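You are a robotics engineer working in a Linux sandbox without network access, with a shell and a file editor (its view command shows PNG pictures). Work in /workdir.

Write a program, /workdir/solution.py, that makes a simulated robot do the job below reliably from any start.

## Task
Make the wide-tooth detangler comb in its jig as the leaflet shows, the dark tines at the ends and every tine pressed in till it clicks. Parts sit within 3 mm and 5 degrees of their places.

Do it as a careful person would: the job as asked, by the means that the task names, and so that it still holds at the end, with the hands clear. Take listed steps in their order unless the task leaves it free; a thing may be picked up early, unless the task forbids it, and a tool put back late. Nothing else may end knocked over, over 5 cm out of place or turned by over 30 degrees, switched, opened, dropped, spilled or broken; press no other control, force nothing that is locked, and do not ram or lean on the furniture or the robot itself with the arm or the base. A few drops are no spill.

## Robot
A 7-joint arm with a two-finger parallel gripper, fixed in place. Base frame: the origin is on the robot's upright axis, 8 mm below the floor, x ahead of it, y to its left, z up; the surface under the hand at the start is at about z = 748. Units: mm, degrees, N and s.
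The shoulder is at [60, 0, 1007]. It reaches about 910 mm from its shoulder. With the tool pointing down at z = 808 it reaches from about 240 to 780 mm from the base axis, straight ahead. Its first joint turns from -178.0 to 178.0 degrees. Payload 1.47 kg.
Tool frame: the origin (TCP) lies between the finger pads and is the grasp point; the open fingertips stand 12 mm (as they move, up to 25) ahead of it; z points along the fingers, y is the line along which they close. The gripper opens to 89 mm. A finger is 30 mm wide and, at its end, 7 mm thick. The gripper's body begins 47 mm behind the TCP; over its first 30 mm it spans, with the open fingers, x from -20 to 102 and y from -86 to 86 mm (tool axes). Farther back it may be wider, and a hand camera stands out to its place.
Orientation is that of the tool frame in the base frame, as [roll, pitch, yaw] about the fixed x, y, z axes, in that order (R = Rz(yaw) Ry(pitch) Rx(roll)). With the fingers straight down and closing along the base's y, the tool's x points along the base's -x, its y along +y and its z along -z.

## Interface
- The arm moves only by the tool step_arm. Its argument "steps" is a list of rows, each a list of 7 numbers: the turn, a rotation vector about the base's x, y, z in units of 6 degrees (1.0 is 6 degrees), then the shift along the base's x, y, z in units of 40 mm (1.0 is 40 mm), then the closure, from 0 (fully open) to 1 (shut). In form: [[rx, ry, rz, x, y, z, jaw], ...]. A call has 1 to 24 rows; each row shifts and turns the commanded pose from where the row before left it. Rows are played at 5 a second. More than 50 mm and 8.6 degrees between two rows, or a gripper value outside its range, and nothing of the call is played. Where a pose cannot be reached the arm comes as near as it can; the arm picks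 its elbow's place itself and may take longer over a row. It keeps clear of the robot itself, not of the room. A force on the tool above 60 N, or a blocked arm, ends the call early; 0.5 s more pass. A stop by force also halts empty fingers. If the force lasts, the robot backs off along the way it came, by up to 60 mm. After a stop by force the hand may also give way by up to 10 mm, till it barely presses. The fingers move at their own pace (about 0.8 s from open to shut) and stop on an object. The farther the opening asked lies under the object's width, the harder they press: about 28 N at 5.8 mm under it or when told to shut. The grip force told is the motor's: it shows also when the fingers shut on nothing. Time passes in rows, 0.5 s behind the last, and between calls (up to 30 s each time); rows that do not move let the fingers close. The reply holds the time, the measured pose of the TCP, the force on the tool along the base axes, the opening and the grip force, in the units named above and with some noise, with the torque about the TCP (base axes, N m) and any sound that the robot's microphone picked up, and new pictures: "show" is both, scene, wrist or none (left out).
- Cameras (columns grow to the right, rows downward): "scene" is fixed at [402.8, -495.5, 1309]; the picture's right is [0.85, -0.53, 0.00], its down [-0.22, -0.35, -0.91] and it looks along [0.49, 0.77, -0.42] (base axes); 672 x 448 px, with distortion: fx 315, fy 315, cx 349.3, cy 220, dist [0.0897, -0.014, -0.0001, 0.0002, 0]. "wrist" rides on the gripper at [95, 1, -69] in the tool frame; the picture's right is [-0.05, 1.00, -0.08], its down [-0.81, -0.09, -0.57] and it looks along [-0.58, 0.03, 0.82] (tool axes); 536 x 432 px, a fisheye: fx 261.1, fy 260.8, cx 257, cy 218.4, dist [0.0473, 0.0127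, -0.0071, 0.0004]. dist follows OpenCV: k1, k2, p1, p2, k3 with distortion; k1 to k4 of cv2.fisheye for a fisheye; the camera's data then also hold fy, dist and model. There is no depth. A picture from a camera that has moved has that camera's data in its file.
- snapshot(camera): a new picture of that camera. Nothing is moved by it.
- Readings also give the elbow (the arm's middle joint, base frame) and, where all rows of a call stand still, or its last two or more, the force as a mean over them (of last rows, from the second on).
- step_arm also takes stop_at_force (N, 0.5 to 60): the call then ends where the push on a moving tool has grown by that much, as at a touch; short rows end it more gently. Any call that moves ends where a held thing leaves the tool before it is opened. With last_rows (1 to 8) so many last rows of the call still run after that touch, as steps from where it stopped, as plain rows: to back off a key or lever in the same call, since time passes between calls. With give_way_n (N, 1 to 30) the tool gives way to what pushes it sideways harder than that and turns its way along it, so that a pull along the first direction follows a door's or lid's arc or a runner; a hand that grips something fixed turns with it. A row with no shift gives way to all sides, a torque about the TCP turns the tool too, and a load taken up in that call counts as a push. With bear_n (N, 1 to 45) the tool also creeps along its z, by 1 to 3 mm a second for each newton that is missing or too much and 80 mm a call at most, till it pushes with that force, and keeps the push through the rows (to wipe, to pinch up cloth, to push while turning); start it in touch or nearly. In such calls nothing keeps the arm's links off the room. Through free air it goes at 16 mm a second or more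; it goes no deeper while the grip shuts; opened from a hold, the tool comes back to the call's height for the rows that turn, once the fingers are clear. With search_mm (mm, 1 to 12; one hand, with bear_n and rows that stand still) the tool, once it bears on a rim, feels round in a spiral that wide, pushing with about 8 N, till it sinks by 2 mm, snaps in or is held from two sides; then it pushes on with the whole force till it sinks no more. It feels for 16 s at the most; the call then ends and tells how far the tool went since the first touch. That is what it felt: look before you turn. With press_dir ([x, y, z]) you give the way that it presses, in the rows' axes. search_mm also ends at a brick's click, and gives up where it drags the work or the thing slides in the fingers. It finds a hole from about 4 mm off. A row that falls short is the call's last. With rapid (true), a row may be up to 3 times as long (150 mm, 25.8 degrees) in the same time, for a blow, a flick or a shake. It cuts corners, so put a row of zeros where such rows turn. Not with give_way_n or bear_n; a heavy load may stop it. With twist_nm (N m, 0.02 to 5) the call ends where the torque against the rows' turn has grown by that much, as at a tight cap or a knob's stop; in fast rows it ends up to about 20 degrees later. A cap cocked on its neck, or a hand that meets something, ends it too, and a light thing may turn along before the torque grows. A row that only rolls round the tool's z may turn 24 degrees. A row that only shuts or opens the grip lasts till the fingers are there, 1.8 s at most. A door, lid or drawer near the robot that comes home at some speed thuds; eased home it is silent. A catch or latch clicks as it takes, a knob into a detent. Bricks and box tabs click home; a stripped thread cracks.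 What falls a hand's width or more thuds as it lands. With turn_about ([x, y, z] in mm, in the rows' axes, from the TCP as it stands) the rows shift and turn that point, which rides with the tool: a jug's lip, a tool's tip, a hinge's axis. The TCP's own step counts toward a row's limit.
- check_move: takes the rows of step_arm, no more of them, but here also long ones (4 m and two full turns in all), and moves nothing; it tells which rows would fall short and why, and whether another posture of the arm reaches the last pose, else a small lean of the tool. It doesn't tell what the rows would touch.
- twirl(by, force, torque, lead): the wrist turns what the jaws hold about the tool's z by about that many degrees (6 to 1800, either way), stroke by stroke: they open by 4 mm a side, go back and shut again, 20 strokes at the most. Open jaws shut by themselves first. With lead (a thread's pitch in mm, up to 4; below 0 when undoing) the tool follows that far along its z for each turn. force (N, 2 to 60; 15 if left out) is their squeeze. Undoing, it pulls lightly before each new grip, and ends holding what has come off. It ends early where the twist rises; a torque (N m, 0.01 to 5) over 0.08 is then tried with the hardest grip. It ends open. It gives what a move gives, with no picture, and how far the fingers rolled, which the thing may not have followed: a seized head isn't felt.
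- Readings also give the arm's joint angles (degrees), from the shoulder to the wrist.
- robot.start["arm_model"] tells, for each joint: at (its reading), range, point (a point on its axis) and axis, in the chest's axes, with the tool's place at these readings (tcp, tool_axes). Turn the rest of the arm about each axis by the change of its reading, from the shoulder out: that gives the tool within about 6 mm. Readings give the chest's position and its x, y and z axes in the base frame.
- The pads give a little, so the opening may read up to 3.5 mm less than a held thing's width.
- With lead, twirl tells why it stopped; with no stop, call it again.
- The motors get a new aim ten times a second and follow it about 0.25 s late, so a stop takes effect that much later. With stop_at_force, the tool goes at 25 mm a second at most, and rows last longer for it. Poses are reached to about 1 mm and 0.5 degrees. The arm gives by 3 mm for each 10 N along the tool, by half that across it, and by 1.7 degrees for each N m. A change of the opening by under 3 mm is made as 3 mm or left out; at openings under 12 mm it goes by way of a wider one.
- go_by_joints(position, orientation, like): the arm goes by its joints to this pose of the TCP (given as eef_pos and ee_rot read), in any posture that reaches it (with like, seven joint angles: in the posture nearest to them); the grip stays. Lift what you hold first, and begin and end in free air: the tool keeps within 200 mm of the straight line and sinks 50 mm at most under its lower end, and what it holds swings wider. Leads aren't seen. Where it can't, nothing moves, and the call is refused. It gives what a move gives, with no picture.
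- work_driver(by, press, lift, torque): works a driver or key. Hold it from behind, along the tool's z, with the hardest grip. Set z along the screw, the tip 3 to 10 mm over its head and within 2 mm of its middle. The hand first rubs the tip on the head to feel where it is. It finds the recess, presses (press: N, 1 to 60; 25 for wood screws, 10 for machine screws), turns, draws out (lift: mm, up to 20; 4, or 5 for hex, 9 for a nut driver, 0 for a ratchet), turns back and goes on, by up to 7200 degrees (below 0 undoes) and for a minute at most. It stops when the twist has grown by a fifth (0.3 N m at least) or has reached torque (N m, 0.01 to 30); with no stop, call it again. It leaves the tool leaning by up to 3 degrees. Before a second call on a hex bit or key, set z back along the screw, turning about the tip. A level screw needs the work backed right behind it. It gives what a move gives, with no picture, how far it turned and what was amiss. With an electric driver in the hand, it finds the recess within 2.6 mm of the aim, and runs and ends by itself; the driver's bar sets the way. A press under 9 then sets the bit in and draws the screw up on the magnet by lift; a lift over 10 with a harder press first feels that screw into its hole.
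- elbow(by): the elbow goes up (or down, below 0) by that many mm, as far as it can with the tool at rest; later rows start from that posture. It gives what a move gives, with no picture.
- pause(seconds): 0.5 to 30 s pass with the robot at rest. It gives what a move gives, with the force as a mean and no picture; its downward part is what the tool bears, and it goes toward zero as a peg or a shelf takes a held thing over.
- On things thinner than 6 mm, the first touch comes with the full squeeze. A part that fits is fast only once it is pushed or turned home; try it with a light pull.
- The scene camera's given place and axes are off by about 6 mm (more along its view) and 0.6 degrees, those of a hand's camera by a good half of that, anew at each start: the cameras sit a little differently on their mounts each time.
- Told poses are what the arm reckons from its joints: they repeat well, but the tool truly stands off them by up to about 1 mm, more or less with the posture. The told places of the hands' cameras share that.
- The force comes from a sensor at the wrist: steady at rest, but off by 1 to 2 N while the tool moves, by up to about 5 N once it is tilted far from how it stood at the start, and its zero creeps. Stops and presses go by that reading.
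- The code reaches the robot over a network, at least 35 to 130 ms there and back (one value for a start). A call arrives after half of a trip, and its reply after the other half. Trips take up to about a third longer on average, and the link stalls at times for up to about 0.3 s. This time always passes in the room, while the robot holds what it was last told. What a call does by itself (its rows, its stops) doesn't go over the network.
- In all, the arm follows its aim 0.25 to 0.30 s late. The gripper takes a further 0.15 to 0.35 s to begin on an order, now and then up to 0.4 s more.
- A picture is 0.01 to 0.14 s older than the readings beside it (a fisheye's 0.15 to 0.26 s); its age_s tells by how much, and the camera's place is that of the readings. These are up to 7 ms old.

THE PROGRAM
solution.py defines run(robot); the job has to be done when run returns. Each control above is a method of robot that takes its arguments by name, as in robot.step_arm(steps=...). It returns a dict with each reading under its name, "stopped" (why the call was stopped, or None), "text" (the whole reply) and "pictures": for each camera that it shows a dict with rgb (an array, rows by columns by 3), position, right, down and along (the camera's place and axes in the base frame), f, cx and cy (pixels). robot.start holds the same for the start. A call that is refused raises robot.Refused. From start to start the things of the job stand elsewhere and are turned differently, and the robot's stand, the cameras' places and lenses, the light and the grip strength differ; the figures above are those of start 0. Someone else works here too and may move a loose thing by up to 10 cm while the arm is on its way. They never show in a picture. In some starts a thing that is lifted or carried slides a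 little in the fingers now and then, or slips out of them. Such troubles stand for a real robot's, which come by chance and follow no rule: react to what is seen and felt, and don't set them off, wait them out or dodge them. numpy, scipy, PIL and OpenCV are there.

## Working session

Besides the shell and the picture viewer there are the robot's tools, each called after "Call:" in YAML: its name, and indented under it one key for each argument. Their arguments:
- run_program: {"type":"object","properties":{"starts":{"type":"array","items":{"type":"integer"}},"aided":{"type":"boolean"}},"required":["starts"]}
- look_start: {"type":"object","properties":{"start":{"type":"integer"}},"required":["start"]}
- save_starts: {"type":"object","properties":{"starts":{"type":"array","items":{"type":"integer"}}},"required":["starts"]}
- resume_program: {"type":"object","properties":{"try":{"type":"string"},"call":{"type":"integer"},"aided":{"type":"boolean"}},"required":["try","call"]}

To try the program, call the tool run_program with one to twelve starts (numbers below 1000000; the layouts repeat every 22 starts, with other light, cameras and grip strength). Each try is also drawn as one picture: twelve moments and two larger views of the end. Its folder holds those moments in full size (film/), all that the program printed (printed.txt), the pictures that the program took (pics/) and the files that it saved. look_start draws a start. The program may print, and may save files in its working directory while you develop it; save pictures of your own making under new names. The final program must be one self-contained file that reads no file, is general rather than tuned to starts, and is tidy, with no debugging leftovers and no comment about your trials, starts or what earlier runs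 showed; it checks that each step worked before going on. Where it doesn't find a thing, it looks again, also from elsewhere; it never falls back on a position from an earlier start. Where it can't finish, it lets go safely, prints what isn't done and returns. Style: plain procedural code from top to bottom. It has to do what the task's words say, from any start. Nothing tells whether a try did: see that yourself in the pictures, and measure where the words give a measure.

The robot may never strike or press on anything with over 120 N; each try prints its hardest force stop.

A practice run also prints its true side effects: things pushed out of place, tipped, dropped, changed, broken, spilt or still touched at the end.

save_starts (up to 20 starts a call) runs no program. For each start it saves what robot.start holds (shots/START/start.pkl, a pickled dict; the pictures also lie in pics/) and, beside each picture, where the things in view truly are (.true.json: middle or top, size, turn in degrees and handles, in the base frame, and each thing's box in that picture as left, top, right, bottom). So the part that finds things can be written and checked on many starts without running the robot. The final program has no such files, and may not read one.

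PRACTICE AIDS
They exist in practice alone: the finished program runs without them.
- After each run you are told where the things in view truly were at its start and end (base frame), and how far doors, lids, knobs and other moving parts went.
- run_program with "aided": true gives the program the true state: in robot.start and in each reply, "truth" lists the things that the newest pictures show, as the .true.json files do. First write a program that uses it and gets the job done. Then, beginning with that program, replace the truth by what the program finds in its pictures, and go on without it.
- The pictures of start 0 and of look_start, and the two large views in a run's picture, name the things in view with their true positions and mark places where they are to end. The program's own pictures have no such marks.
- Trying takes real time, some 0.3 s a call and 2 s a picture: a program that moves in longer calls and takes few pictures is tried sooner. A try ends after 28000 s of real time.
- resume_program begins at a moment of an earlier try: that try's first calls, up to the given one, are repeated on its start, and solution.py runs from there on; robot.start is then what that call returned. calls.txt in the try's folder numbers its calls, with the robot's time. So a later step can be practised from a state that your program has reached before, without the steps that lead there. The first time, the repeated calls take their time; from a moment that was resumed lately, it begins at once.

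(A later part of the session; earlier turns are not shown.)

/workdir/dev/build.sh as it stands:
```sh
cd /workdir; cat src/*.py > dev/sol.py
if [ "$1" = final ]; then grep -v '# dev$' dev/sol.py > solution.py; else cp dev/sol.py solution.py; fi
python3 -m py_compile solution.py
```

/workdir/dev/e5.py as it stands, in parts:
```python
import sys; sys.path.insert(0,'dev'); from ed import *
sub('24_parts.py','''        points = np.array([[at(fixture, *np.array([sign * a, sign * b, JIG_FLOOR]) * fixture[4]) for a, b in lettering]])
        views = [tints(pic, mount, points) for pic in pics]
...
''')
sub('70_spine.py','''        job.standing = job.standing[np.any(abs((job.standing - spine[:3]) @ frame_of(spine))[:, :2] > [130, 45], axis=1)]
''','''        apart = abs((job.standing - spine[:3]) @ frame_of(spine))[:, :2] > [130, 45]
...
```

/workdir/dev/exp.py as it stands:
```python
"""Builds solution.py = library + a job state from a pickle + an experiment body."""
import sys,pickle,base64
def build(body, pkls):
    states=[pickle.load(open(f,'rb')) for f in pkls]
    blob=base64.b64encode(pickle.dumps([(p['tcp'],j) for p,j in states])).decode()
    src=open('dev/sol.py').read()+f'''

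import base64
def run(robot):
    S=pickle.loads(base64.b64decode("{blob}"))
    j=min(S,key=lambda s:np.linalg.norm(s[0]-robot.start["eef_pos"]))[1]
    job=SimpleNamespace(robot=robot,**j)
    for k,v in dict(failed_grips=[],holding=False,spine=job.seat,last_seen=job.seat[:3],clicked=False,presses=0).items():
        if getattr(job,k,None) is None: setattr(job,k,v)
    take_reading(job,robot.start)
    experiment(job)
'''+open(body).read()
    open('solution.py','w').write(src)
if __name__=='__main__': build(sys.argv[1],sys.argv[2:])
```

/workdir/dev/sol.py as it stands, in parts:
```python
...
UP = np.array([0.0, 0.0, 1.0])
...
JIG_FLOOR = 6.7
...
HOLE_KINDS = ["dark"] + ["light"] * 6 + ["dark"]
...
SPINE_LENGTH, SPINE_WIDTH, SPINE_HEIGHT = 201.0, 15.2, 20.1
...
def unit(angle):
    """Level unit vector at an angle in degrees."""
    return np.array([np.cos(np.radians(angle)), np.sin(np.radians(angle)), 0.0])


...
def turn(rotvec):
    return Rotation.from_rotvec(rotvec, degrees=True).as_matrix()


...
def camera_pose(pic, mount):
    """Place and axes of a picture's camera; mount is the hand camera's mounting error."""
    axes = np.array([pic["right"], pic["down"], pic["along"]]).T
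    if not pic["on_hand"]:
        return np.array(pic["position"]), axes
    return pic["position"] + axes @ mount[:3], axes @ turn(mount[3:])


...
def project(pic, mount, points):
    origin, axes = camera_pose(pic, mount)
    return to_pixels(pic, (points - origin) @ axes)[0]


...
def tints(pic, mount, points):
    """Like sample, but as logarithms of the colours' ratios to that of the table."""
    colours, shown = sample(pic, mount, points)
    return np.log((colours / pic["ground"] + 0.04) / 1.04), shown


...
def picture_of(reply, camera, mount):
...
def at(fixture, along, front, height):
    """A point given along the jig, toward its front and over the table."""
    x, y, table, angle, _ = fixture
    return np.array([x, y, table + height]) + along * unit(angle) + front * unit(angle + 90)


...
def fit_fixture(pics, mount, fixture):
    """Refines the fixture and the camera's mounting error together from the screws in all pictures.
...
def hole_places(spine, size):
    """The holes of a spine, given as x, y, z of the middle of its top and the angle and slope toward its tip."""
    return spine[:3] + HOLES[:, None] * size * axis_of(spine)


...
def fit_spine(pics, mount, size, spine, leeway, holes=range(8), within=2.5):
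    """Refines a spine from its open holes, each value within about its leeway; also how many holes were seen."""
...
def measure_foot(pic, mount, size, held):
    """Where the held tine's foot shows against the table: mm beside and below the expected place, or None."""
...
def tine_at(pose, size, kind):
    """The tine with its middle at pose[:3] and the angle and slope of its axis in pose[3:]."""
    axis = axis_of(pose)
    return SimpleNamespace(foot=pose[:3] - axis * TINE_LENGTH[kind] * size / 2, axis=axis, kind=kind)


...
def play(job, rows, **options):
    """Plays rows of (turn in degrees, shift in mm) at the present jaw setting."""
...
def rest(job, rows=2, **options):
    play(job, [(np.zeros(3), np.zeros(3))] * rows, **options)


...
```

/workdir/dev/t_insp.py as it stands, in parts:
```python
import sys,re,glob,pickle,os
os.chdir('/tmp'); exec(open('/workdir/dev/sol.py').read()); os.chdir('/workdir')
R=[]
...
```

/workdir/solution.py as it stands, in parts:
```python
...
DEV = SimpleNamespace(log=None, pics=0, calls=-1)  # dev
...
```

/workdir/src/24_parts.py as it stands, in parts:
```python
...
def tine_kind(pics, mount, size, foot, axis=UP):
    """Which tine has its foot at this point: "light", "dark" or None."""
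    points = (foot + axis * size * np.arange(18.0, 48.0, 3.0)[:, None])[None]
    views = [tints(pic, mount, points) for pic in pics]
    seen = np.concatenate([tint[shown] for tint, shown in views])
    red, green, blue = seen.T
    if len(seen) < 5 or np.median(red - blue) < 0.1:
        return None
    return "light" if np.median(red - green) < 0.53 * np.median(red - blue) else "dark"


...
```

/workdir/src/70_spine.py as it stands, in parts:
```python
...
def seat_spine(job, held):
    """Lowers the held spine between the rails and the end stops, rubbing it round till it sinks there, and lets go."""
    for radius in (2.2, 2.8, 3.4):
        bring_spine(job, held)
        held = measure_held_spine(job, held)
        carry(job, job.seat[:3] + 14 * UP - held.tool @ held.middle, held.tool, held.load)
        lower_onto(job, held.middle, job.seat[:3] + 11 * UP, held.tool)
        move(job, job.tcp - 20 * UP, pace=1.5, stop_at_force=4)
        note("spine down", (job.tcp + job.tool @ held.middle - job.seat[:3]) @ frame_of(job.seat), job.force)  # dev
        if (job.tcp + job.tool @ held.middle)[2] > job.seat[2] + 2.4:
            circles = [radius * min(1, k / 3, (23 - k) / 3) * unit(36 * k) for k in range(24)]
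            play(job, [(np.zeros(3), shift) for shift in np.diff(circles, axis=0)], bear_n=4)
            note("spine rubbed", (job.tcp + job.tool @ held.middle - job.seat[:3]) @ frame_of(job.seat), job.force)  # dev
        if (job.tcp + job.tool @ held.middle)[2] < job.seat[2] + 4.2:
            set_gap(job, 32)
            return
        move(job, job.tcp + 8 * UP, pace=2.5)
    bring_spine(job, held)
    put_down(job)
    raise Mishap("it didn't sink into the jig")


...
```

```bash
cd /workdir && sh dev/build.sh; cut -c1-130 runs/048_start124/log.txt | head -40; echo; grep -n "holes\|foot" src/80_tines.py | grep "# dev"; grep "survey" runs/047_start124/log.txt; for f in runs/04[47]*/log.txt; do echo $f $(grep "foot \[" $f | sed 's/.*foot \[\([^]]*\)\].*/(\1)/' | tr -s ' ' | tr '\n' ' '); done
```

```text
[1] foot edge 0.16
[8]    press [ 0.11 -0.14  2.29] [0. 0. 0.] 8.6 
[9]    press [0.11 0.06 1.39] [-0.12 -0.05  0.23] 8.6 
[10]    press [ 0.11 -0.04 -0.41] [-0.33  0.65  0.63] 8.6 
[11]    press [ 0.11 -0.04 -0.61] [-0.53  0.85  1.53] 8.6 
[12]    press [ 0.09 -0.04 -1.99] [-0.83  1.14  3.33] 8.6 
[13]    press [ 0.01  0.11 -2.45] [1.08 0.06 4.13] 8.6 
[14]    press [ 0.08  0.02 -3.73] [0.58 0.35 4.93] 8.6 
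[15]    press [ 0.08  0.06 -4.23] [ 0.29 -0.65  6.23] 8.6 
[16]    press [ 0.08  0.16 -5.33] [-0.12  0.45  8.53] 8.6 
[17]    press [ 0.46  0.17 -7.32] [-0.33  1.15  8.93] 8.6 
[18]    press [ 0.16  0.11 -8.32] [ 0.29 -0.75  8.93] 8.6 
[19]    press [ -0.24  -0.1  -10.52] [ 0.49 -1.15  9.63] 8.6 
[20]    eased [-0.35 -0.12  1.53] 1.99 8.53
[23] nudge [-1.79  1.11 -0.02]
[33]    press [0.06 0.07 9.75] [0. 0. 0.] 0.0 
[34]    press [ 0.06 -0.03  8.75] [-0.09 -0.08  0.17] 0.0 
[35]    press [-0.14  0.17  6.55] [0.11 0.12 0.37] 0.0 
[36]    press [-0.04  0.17  5.25] [-0.19  0.12  0.17] 0.0 
[37]    press [ 0.16 -0.13  4.35] [-0.09 -0.18  2.47] 0.0 
[38]    press [-0.3  -0.48  4.26] [-0.19 -0.28  4.27] 0.0 
[39]    press [-0.31 -0.41  3.99] [0.01 0.02 5.87] 0.0 
[40]    press [0.48 0.3  3.99] [-0.09  0.02  5.97] 0.0 
[41]    press [ 0.63 -0.64  3.61] [ 0.12 -0.68  8.07] 0.0 
[42]    press [-0.77  0.1   3.31] [-0.19 -0.28  8.67] 0.0 
[43]    press [-0.24  0.51  3.12] [-0.39  0.12  9.67] 0.0 
[44] ODD 536.8 ['heard: snap'] [29.5, 29.9, -9.0, 98.6, 5.6, 51.7, 108.8] 0.0
[44]    press [-0.32  1.05 -0.51] [-0.19 -0.38  6.47] 0.0 snap
[45]    eased [0.08 0.01 2.97] -4.35 4.86

9:    note("TAKE", tine.kind, tine.foot, "cost", grip.cost, "heading", wrap(heading_of(grip.tool) - job.fixture[3]), "tilt", grip.tilt)  # dev
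39:    note("holes", (job.spine - job.seat)[:3] @ turn(UP * angle), (job.spine - job.seat)[3], seen, dev_true(job, job.seat[:3], "spine"))  # dev
44:    note("foot", np.array(sight), dev_true(job, job.tcp + job.tool @ (held.foot + held.axis * TINE_LENGTH[held.kind] * job.size / 2)), held.tilt + 20, held.foot)  # dev
[19] survey [ 1.57 -1.23  1.73  0.24  0.1   0.28] [603.42 194.04 736.62  89.53   1.02] 47 0.24
runs/044_start108/log.txt (-0.1 0.65) (0.2 3.2) (0.05 2.75) (0.25 3.5 ) (-0.1 2.15) (0.35 2.6 ) (-0.3 0.35) (0. 2.3) (-0.75 3.35)
runs/044_start109/log.txt ( 0.4 -0.55) (-0.05 2.15) (0.15 1.25) (0.1 1.1) (-0.05 0.5 ) (0. 0.8) (0.5 1.4) (-0.55 1.25)
runs/044_start110/log.txt (0.5 1.1) (0. 1.4) (0.25 1.7 ) (0. 2.6) (0.05 2.45) (0.2 1.25) (-0.1 0.95) (0.05 1.25)
runs/044_start111/log.txt (0.2 2.15) (0. 1.7) (0.2 2.3) (0.05 2.15) (0.05 1.4 ) (-0.1 0.65) (-0.1 0.05) (0.1 2.15)
runs/044_start112/log.txt (-0.1 2. ) (-0.5 0.8) (-0.2 2.15) (-0.55 1.85) (-0.55 3.2 ) (-0.3 3.05) (-0.15 2. ) (-0.5 1.7)
runs/044_start113/log.txt (-0.25 1.1 ) (-0.15 0.95) (0.45 1.25) (0.15 0.8 ) (-0.2 2.6) (0.1 0.5) (0.15 1.55) (0.1 0.8)
runs/044_start114/log.txt (0.05 1.85) (-0.1 1.55) (-0.1 0.8) (-0.1 0.8) (0.3 0.95) (0.2 0.8) (-0.15 1.1 ) (0.1 1.7)
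runs/044_start115/log.txt (0.05 1.7 ) (0. 2.6) (0.15 2.15) (-0.1 0.95) (0.1 1.4) (-0.05 1.4 ) (0.15 1.4 ) (0. 1.1)
runs/044_start116/log.txt (0.4 0.35) (-0.05 2.15) (0.4 3.2) (0.25 1.85) (-0.1 1.55) (0.1 5. ) (0.25 0.2 ) (0.15 1.7 ) (0.1 0.35)
runs/044_start117/log.txt (-0.45 1.25) (-0.2 0.65) (-0.15 1.25) (-0.55 0.95) (-0.5 1.7) (-0.95 0.65) (-0.4 0.65) (-0.1 1.1)
runs/044_start118/log.txt (-0.15 1.7 ) (-0.15 2.45) (-0.5 2.45) (-0.3 1.4) (0. 1.7) (-0.45 1.25) (0. 1.25) (-0.25 2.15)
runs/044_start119/log.txt (0. 1.7) (0.1 1.25) (0.1 1.55) (0.15 1.55) (0.05 1.85) (0.3 1.25) (0.25 0.95) (-0.6 0.5)
runs/047_start121/log.txt (-0.25 1.85) (-0.3 2.6) (-0.15 3.35) (0.05 2.15) (-0.25 0.35) (-0.05 0.65) (-0.5 0.65) (-0.1 1.55)
runs/047_start124/log.txt (-0.1 1.7) (-0.35 1.55) (-0.05 1.55) (0.3 1.4) (0.5 1.1) (0.05 0.2 ) (0.2 1.4) (0.15 1.55)
runs/047_start126/log.txt (-0.2 1.55) (0.2 1.1) (0.05 1.7 ) (-0.2 1.1) (-0.15 1.1 ) (0. 0.95) (0.05 1.1 ) (-0.15 0.95)
runs/047_start129/log.txt (0.05 2. ) (0. 2.15) (0. 2.15) (0.05 2.3 ) (0.2 2.15) (0. 0.8) (0.25 0.95) (-0.1 1.85)
```

```bash
cd /workdir && cat > dev/t_124.py <<'E'
import sys,re,glob,pickle,os,json
os.chdir('/tmp'); exec(open('/workdir/dev/sol.py').read()); os.chdir('/workdir')
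def note(*a): print('   ',*a)
p0,j=pickle.load(open('runs/047_start124/p461.pkl','rb')); ref=SimpleNamespace(**j)
A0=np.array([p0['right'],p0['down'],p0['along']]).T; Rct=p0['tool'].T@A0; pct=(np.array(p0['position'])-p0['tcp'])@p0['tool']
def load(n,gap,mount):
    d=json.load(open(f'runs/046_start124/pics/{n:03d}_wrist.json')); d['rgb']=cv2.imread(f'runs/046_start124/pics/{n:03d}_wrist.png')[...,::-1].copy()
    tool=np.array([d['right'],d['down'],d['along']]).T@Rct.T; tcp=np.array(d['position'])-tool@pct
    return picture_of(dict(pictures=dict(wrist=d),finger_gap=gap,eef_pos=tcp,ee_rot=Rotation.from_matrix(tool).as_euler('xyz',degrees=True)),'wrist',mount)
pics=[load(n,88.8,ref.mount) for n in (5,7,11,14,16,19,21,24)]
mount,fix,err=fit_fixture(pics,ref.mount,ref.fixture)
print(mount,ref.mount,fix,ref.fixture)
size=fix[4]; seat=np.array([*at(fix,0,0,(JIG_FLOOR+SPINE_HEIGHT)*size),fix[3],0.])
T=[]
for n,index in ((144,0),(185,1),(335,2),(405,3),(473,4),(645,4),(717,5),(782,6),(857,7)):
    kind=HOLE_KINDS[index]; pic=load(n,8.6,mount)
    sp,seen=fit_spine([pic],mount,size,seat,np.array([1,1,.01,.2,.01]),range(index,8))
    held=SimpleNamespace(kind=kind,foot=np.array([-8.5,0,42.6]),axis=np.array([0,0,-1.0]))
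    print(n,index,(hole_places(sp,size)[index]-hole_places(seat,size)[index])@turn(UP*fix[3]),seen,measure_foot(pic,mount,size,held))
    c=project(pic,mount,pic['tcp']+pic['tool']@(held.foot+held.axis*15))
    im=cv2.resize(cv2.getRectSubPix(pic['rgb'][...,::-1].copy(),(60,130),tuple(map(float,c))),None,fx=4,fy=4,interpolation=cv2.INTER_CUBIC)
    cv2.putText(im,str(n),(5,20),0,0.6,(0,0,255),2); T.append((255*(im/255)**0.6).astype(np.uint8))
cv2.imwrite('dev/m_124b.png',np.hstack(T[:7]))
E
python3 dev/t_124.py
```

```text
[ 1.69 -1.12  1.41  0.22  0.08  0.32] [ 1.57 -1.23  1.73  0.24  0.1   0.28] [603.38 194.08 736.96  89.5    1.02] [603.42 194.04 736.62  89.53   1.02]
    foot edge 0.45486927815483125
144 0 [ 1.09 -0.68  0.01] 8 (0.5500000000000016, 1.9999999999997726)
    foot edge 0.15578933581594376
185 1 [-0.05 -0.18  0.  ] 7 (0.35000000000000164, 3.4999999999997584)
    foot edge 0.17933779209212058
335 2 [ 0.53 -0.28  0.  ] 6 (0.45000000000000173, 1.3999999999997783)
    foot edge 0.14999409928774265
405 3 [ 0.1  -0.62  0.  ] 5 (0.4000000000000017, 0.9499999999997826)
    foot edge 0.1674220671400198
473 4 [ 0.3  -0.38  0.  ] 4 (0.35000000000000164, 0.9499999999997826)
    foot edge 0.017949014170541407
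645 4 [ 0.17 -0.97  0.  ] 4 None
    foot edge 0.1427603686096279
717 5 [ 0.79 -0.96  0.  ] 3 (0.5000000000000018, 0.799999999999784)
    foot edge 0.17130741332908647
782 6 [ 1.52 -0.77  0.  ] 2 (0.5000000000000018, 1.6999999999997755)
    foot edge 0.5220693733109901
857 7 [ 1.3  -0.41  0.  ] 1 (0.25000000000000155, 0.34999999999978826)
```

View /workdir/dev/m_124b.png

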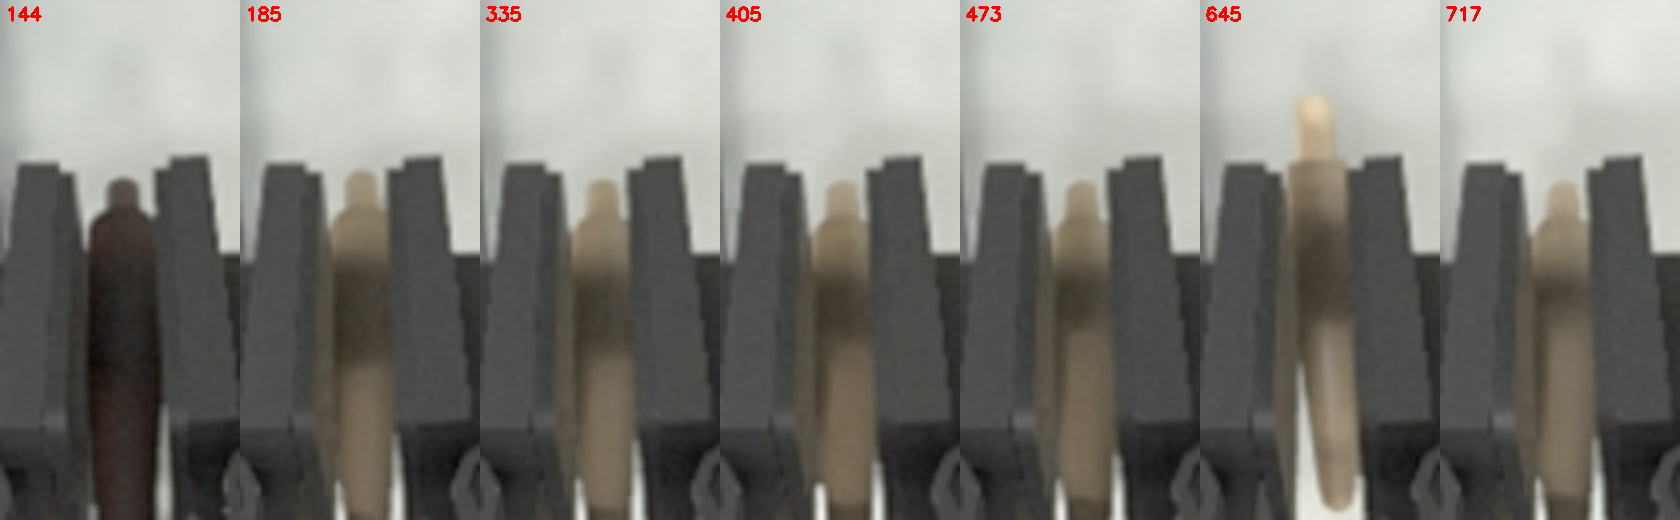

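```bash
cd /workdir && cat > dev/t_probe.py <<'E'
import sys,re,glob,collections
C=collections.Counter()
for f in sorted(sum([glob.glob('runs/%s*/log.txt'%a) for a in sys.argv[1:]],[])):
    n=None
    for l in open(f):
        if re.search(r'\] foot \[',l): n=0; flat=' 58.0 [' in l; head=l.strip(); seq=[]; cur=[]
        elif n is not None and '   press' in l:
            v=[list(map(float,x.split())) for x in re.findall(r'\[([^\]]*)\]',l)[1:3]]; gap=float(l.split(']')[-1].split()[0])
            if gap<3: done=True; C[(flat,n)]+=1; n>1 and print(f[5:17],head[:150],seq); n=None
            else: cur.append(v)
        elif n is not None and 'eased' in l: n+=1; seq.append((round(cur[-1][0][2],1),round(cur[-1][1][2])))
        elif n is not None and ('RESULT' in l or 'MISHAP' in l): C[(flat,n)]+=1; n>1 and print(f[5:17],head[:150],seq,l[:50].strip()); n=None
print(sorted(C.items()))
E
python3 dev/t_probe.py 029 03 04
cat > dev/x_tmp.py <<'E'
def experiment(job):
    job.holding=0; job.jaw=1.0
    print('tcp',job.tcp,'force',job.force,'hole',hole_places(job.seat,job.size)[4],'nominal foot',job.tcp+job.tool@[-8.5,0.35,42.6])
    for t in job.reply['truth']:
        if np.linalg.norm(t['centre']-job.tcp)<90: print(t)
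    f0=job.force
    for k in range(8):
        play(job,[(np.zeros(3),0.5*unit(job.fixture[3]))]); rest(job)
        print((job.tcp+job.tool@[-8.5,0.35,42.6]-hole_places(job.seat,job.size)[4])@turn(UP*job.fixture[3]),job.force@turn(UP*job.fixture[3]))
E
python3 dev/exp.py dev/x_tmp.py runs/047_start124/p461.pkl; echo built
```

```text
029_start24/ [483] foot [0.25 2.45] ('true', array([-0.86, -0.38, -0.66]), 20, -137.0) 20.0 [-8.72  0.   42.97] [(7.6, 8), (-10.8, -2)] [540] MISHAP the part slipped out of the fingers [
029_start24/ [620] foot [0.45 2.45] ('true', array([-1.86,  0.  , -2.46]), 58, 166.0) 58.0 [ 7.74  0.   46.1 ] [(5.8, 9), (5.8, 8), (5.8, 8), (5.6, 8), (5.7, 8), (5.7, 8), (5.6, 8), (5.5, 8)] [715] MISHAP the tine didn't find its hole [69. 80
029_start24/ [749] foot [0.55 2.15] ('true', array([-1.05, -0.02, -2.72]), 58, 166.0) 58.0 [ 7.7   0.   45.76] [(6.1, 8), (6.0, 8), (5.9, 9), (5.8, 8), (5.8, 10), (5.6, 8), (5.8, 9), (5.7, 7)] [843] MISHAP the tine didn't find its hole [68. 81
029_start24/ [877] foot [0.5  2.75] ('true', array([-1.34, -0.66, -2.92]), 58, 166.0) 58.0 [ 7.21  0.   45.42] [(6.3, 8), (6.4, 8), (6.2, 8), (6.1, 9), (6.1, 8), (6.1, 9), (6.0, 7), (6.1, 8)] [974] MISHAP the tine didn't find its hole [68. 80
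029_start24/ [991] foot [-0.1   2.15] ('true', array([-0.69, -1.01, -0.3 ]), 20, -95.0) 20.0 [-8.54  0.   42.36] [(3.7, 9), (3.7, 9), (3.6, 9), (3.6, 7), (3.7, 8), (3.5, 8), (3.6, 8), (3.4, 8)] [1083] MISHAP the tine didn't find its hole [69. 7
029_start24/ [1118] foot [0.4  1.55] ('true', array([ 0.06, -0.35,  0.07]), 20, -15.0) 20.0 [-8.78  0.   43.55] [(3.5, 9), (3.4, 9), (3.3, 7), (3.3, 9), (3.7, 9), (3.7, 8), (3.5, 9), (3.4, 8)] [1211] MISHAP the tine didn't find its hole [64. 7
029_start24/ [1231] foot [ 0.1 -0.4] ('true', array([ 0.49, -0.39, -0.49]), 27, -14.0) 26.0 [-5.95  0.   44.07] [(3.0, 8), (3.0, 9), (3.4, 8), (2.5, 9), (2.4, 8), (3.0, 7), (2.7, 8), (2.7, 7)] [1327] MISHAP the tine didn't find its hole [65. 7
029_start27/ [771] foot [ 0.   -0.25] ('true', array([ 0.41, -0.08, -0.16]), 58, 176.0) 58.0 [ 7.28  0.   45.38] [(0.6, 8), (-8.2, 6)] [801] RESULT 5 1 [-4.3, 29.3, 11.5, 115.4, 69.6, 2
036_start28/ [374] foot [0.1  2.15] None 58.0 [ 7.48  0.   45.88] [(-4.2, 9), (-4.3, 12)]
036_start36/ [115] foot [1.1  1.85] None 20.0 [-8.12  0.   42.05] [(1.0, 9), (0.9, 8), (1.1, 9), (1.0, 8), (1.0, 8), (1.0, 10), (1.0, 9), (1.0, 8)] [217] MISHAP the tine didn't find its hole [64. 77
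036_start36/ [381] foot [-0.25  0.65] None 58.0 [ 6.83  0.   45.23] [(1.4, 7), (-3.2, 9)]
036_start36/ [635] foot [1.3 2.3] None 20.0 [-7.99  0.   42.99] [(1.9, 8), (-8.0, 15)] [667] RESULT 5 0 [40.1, 34.7, -22.8, 100.7, 17.6,
036_start36/ [736] foot [ 0.  -0.1] None 58.0 [ 6.59  0.   45.06] [(0.4, 9), (-4.7, 10)]
043_start36/ [318] foot [-0.35  0.2 ] ('true', array([-0.19, -0.36, -2.31]), 57, 28.0) 58.0 [ 6.77  0.   45.23] [(1.1, 7), (-4.7, 14)]
044_start112 [200] foot [-0.5  0.8] None 58.0 [ 7.68  0.   46.18] [(2.0, 8), (-4.4, 18)]
[((False, 0), 8), ((False, 1), 262), ((False, 2), 2), ((False, 8), 4), ((True, 0), 4), ((True, 1), 55), ((True, 2), 6), ((True, 8), 3)]
built
```

Call:
resume_program:
  try: "046_start124"
  call: 440
  aided: true

```text
start 124: the program ran to its end; ended at 522 s after 16 calls; force stops 0; side effects: comb tooth is still touched; picture: runs/049_start124/film.png
truly, at the start (base frame, mm): comb spine middle [448.0, 251.0, 747.0], turned -54.0 degrees; end tine middle [627.0, 393.0, 773.0], turned -91.0 degrees; comb tine middle [544.0, 394.0, 771.0], turned -91.0 degrees; comb tine middle [585.0, 394.0, 771.0], turned -91.0 degrees; comb tine middle [668.0, 393.0, 771.0], turned -91.0 degrees; comb tine middle [581.0, -6.0, 771.0], turned -91.0 degrees; comb tine middle [623.0, -7.0, 771.0], turned -91.0 degrees; comb tine middle [664.0, -7.0, 771.0], turned -91.0 degrees; end tine middle [540.0, -6.0, 773.0], turned -91.0 degrees; jojoba roller bottle middle [498.0, -61.0, 766.0], turned -110.0 degrees; lavender roller bottle middle [574.0, -138.0, 766.0], turned -73.0 degrees; rosemary roller bottle middle [567.0, -215.0, 766.0], turned -149.0 degrees; green roller ball middle [499.0, -291.0, 752.0], turned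 -91.0 degrees; yellow roller ball middle [499.0, -334.0, 752.0], turned -91.0 degrees; rosehip roller bottle middle [698.0, -190.0, 766.0], turned -114.0 degrees
truly, at the end (base frame, mm): comb spine middle [604.0, 194.0, 755.0], turned -91.0 degrees; end tine middle [627.0, 393.0, 773.0], turned -91.0 degrees; comb tine middle [604.0, 229.0, 791.0], turned -15.0 degrees; comb tine middle [585.0, 394.0, 771.0], turned -91.0 degrees; comb tine middle [668.0, 393.0, 771.0], turned -91.0 degrees; comb tine middle [604.0, 270.0, 784.0], turned -46.0 degrees; comb tine middle [604.0, 255.0, 785.0], turned -50.0 degrees; comb tine middle [604.0, 240.0, 784.0], turned -105.0 degrees; end tine middle [605.0, 284.0, 786.0], turned -46.0 degrees; comb leaflet middle [850.0, 267.0, 872.0], turned -84.0 degrees; jojoba roller bottle middle [498.0, -61.0, 766.0], turned -110.0 degrees; lavender roller bottle middle [574.0, -138.0, 766.0], turned -73.0 degrees; rosemary roller bottle middle [567.0, -215.0, 766.0], turned -149.0 degrees
tcp [604.5 217.5 806.1] force [-1.1  0.3  7.4] hole [603.67 225.44 764.09] nominal foot [604.39 226.45 763.59]
{'name': 'comb spine', 'centre': [604.0, 194.0, 755.0], 'size': [206.0, 16.0, 22.0], 'yaw': -91.0, 'tilt': 0, 'foot_top_z': [744.0, 766.0]}
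{'name': 'comb tine', 'centre': [605.0, 226.0, 794.0], 'size': [9.0, 9.0, 59.0], 'yaw': -13.0, 'tilt': 5, 'foot_top_z': [764.0, 824.0]}
{'name': 'comb tine', 'centre': [605.0, 270.0, 784.0], 'size': [9.0, 9.0, 59.0], 'yaw': -46.0, 'tilt': 0, 'foot_top_z': [755.0, 814.0]}
{'name': 'comb tine', 'centre': [605.0, 255.0, 785.0], 'size': [9.0, 9.0, 59.0], 'yaw': -50.0, 'tilt': 1, 'foot_top_z': [755.0, 814.0]}
{'name': 'comb tine', 'centre': [605.0, 240.0, 784.0], 'size': [9.0, 9.0, 59.0], 'yaw': -105.0, 'tilt': 0, 'foot_top_z': [755.0, 814.0]}
{'name': 'end tine', 'centre': [605.0, 285.0, 786.0], 'size': [11.0, 11.0, 63.0], 'yaw': -46.0, 'tilt': 0, 'foot_top_z': [755.0, 818.0]}
[ 1.36 -0.53 -0.73] [0.1  0.11 6.97]
[ 1.36 -0.53 -0.73] [ 0.1  -0.09  6.92]
[ 2.19 -0.54 -1.05] [-0.3  -0.15  6.47]
[ 2.19 -0.54 -1.05] [-0.33 -0.16  6.43]
[ 2.78  0.74 -4.14] [ 0.27 -1.01  3.27]
[ 2.8   0.94 -4.06] [-0.26 -1.87  2.77]
[ 2.8   1.02 -4.06] [-0.28 -1.77  2.83]
[ 2.93  0.74 -4.18] [-1.3  -1.76  3.99]
```

```bash
cd /workdir && sh dev/build.sh && cat > dev/t_kind.py <<'E'
import sys,re,glob,pickle,os
os.chdir('/tmp'); exec(open('/workdir/dev/sol.py').read()); os.chdir('/workdir')
def note(*a): pass
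R=[]
def feat(pics,job,foot,axis):
    points=(foot+axis*job.size*np.arange(18.,48,3)[:,None])[None]
    seen=np.concatenate([t[s] for t,s in (tints(p,job.mount,points) for p in pics)])
    if len(seen)<5: return None
    r,g,b=seen.T
    return np.median(r-b),np.median(r-g)/np.median(r-b),np.median(g)
for f in sorted(glob.glob('runs/0[2-4]*/log.txt')):
    d=os.path.dirname(f); L=open(f).read()
    ns=sorted(int(x.split('/p')[-1][:-4]) for x in glob.glob(d+'/p*.pkl'))
    ld=lambda n: pickle.load(open(d+'/p%03d.pkl'%n,'rb'))
    try:
        m=re.search(r"\[(\d+)\] racked (\[.*\])",L)
        if m and len(eval(m.group(2)))==8:
            n=int(m.group(1)); pics=[ld(k)[0] for k in ns if k<=n][-8:]; job=SimpleNamespace(**ld(min(k for k in ns if k>n))[1])
            for t in job.racked: R.append(('rack',t.kind,d,feat(pics,job,t.foot,UP)))
        for m in re.finditer(r"\[(\d+)\] fit tine (\w+) \[([^\]]*)\] \[([^\]]*)\].*\n.*(flat ease|TAKE)",L):
            n=int(m.group(1)); P=[ld(k) for k in [k for k in ns if k<=n][-3:]]; job=SimpleNamespace(**P[-1][1])
            p=list(map(float,m.group(3).split())); a=list(map(float,m.group(4).split()))
            t=tine_at([*at(job.fixture,*p),*a],job.size,m.group(2))
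            R.append(('stray',m.group(2),d+':%d'%n,feat([p[0] for p in P],job,t.foot,t.axis)))
        if 'inspect' in L and '047' in d:
            P=[ld(k) for k in ns[-2:]]; job=SimpleNamespace(**P[-1][1])
            for t in job.fitted: R.append(('insp',t.kind,d,feat([p[0] for p in P],job,t.foot,UP)))
    except Exception as e: pass
pickle.dump(R,open('dev/kind.pkl','wb'))
for use in ('rack','stray','insp'):
    for kind in ('dark','light'):
        S=np.array([r[3] for r in R if r[0]==use and r[1]==kind and r[3]])
        print(use,kind,len(S),*[np.percentile(S[:,c],[0,3,50,97,100]) for c in range(3)])
E
grep -n '"fit tine"' src/*.py | cut -c1-220; timeout 550 python3 dev/t_kind.py
```

```text
src/27_loose.py:151:    note("fit tine", kind, jig_coordinates(job, pose[:3]), pose[3:] - [job.fixture[3], 0], "level", level, dev_true(job, pose[:3]))  # dev
rack dark 118 [0.23 0.26 0.33 0.41 0.49] [0.6  0.61 0.73 0.85 0.87] [-1.74 -1.71 -1.54 -1.4  -1.37]
rack light 354 [0.31 0.35 0.47 0.58 0.64] [0.25 0.28 0.34 0.41 0.44] [-0.64 -0.54 -0.29 -0.08 -0.01]
stray dark 2 [0.   0.   0.01 0.01 0.01] [0.02 0.04 0.26 0.48 0.49] [-0.42 -0.42 -0.36 -0.31 -0.3 ]
stray light 5 [0.   0.   0.   0.01 0.01] [0.07 0.07 0.28 3.7  4.01] [-0.1  -0.1  -0.07 -0.06 -0.06]
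insp dark 8 [0.33 0.34 0.41 0.49 0.5 ] [0.56 0.56 0.57 0.73 0.74] [-1.76 -1.73 -1.55 -1.43 -1.41]
insp light 24 [0.39 0.45 0.58 0.68 0.68] [0.25 0.25 0.28 0.4  0.41] [-0.49 -0.47 -0.34 -0.22 -0.16]
```

```bash
cd /workdir && sed -i 's/t=tine_at(\[\*at(job.fixture,\*p),\*a\]/t=tine_at([*at(job.fixture,*p),a[0]+job.fixture[3],a[1]]/; s/fit tine (\\w+) \\\[(\[^\\\]\]\*)\\\] \\\[(\[^\\\]\]\*)\\\].\*\\n.\*(flat ease|TAKE)/fit tine (\\w+) \\[([^\\]]*)\\] \\[([^\\]]*)\\].*\\n(?:.*\\n){0,1}.*(flat ease|TAKE)/; s/except Exception as e: pass/except Exception as e: print(d,repr(e)[:80])/' dev/t_kind.py && grep -n "finditer" dev/t_kind.py; grep -A3 "fit tine" runs/044_start110/log.txt | head -5 | cut -c1-140; timeout 550 python3 dev/t_kind.py | tail -12
```

```text
20:        for m in re.finditer(r"\[(\d+)\] fit tine (\w+) \[([^\]]*)\] \[([^\]]*)\].*\n(?:.*\n){0,1}.*(flat ease|TAKE)",L):
[104] fit tine dark [119.14  54.6    5.21] [ 4.63 -4.69] level 0.33 None
[104] contrast 1.3 [ 552. 1433.]
[104] flat ease -9.19
[104] loose grip 8.37 (0, 14, 22, 0, 0, 6.0, 3.6)
--
rack dark 118 [0.23 0.26 0.33 0.41 0.49] [0.6  0.61 0.73 0.85 0.87] [-1.74 -1.71 -1.54 -1.4  -1.37]
rack light 354 [0.31 0.35 0.47 0.58 0.64] [0.25 0.28 0.34 0.41 0.44] [-0.64 -0.54 -0.29 -0.08 -0.01]
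stray dark 44 [0.19 0.2  0.27 0.34 0.34] [0.69 0.69 0.77 0.92 0.93] [-1.62 -1.16 -0.84 -0.7  -0.65]
stray light 339 [0.26 0.29 0.37 0.46 1.23] [0.19 0.29 0.32 0.42 0.66] [-1.21 -0.41  0.11  0.26  0.33]
insp dark 8 [0.33 0.34 0.41 0.49 0.5 ] [0.56 0.56 0.57 0.73 0.74] [-1.76 -1.73 -1.55 -1.43 -1.41]
insp light 24 [0.39 0.45 0.58 0.68 0.68] [0.25 0.25 0.28 0.4  0.41] [-0.49 -0.47 -0.34 -0.22 -0.16]
```

```bash
cd /workdir && python3 - <<'E'
import sys,pickle,numpy as np; sys.path.insert(0,'dev'); from ed import *
R=pickle.load(open('dev/kind.pkl','rb'))
for use in ('rack','stray','insp'):
    for kind in ('dark','light'):
        S=np.array([r[3] for r in R if r[0]==use and r[1]==kind and r[3]]); v=np.sort(S[:,1]-0.1*S[:,2]); print(use,kind,v[:2].round(2),v[-3:].round(2))
print([r for r in R if r[1]=='light' and r[3] and r[3][1]>0.5])
sub('24_parts.py','''    return "light" if np.median(red - green) < 0.53 * np.median(red - blue) else "dark"
''','''    redness = np.median(red - green) / np.median(red - blue)
    return "dark" if redness - 0.1 * np.median(green) > 0.6 else "light"
''')
sub('70_spine.py','for radius in (2.2, 2.8, 3.4):','for radius, proud in ((2.2, 4.2), (2.8, 4.6), (3.4, 5.0)):')
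sub('70_spine.py','job.seat[2] + 4.2:','job.seat[2] + proud:')
E
sh dev/build.sh final && wc -l solution.py && grep -c "# dev\|note(\|pickle\|open(\|truth\|DEV" solution.py; awk 'length>120' solution.py | wc -l; grep -n "proud\|redness" solution.py
```

```text
rack dark [0.75 0.76] [1.04 1.04 1.05]
rack light [0.29 0.29] [0.46 0.47 0.47]
stray dark [0.79 0.79] [1.   1.02 1.03]
stray light [0.27 0.27] [0.71 0.77 0.78]
insp dark [0.72 0.72] [0.74 0.85 0.9 ]
insp light [0.27 0.28] [0.43 0.43 0.45]
[('stray', 'light', 'runs/041_start38:712', (np.float64(0.4711692966498986), np.float64(0.6625928986406406), np.float64(-1.1757895629471782))), ('stray', 'light', 'runs/041_start38:870', (np.float64(0.39293970985472165), np.float64(0.6631475957493493), np.float64(-1.099807714565499))), ('stray', 'light', 'runs/043_start38:363', (np.float64(0.2846341480958546), np.float64(0.5928952387548249), np.float64(-1.2107319719191258)))]
1602 solution.py
0
0
372:    redness = np.median(red - green) / np.median(red - blue)
373:    return "dark" if redness - 0.1 * np.median(green) > 0.6 else "light"
1250:    for radius, proud in ((2.2, 4.2), (2.8, 4.6), (3.4, 5.0)):
1259:        if (job.tcp + job.tool @ held.middle)[2] < job.seat[2] + proud:
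```

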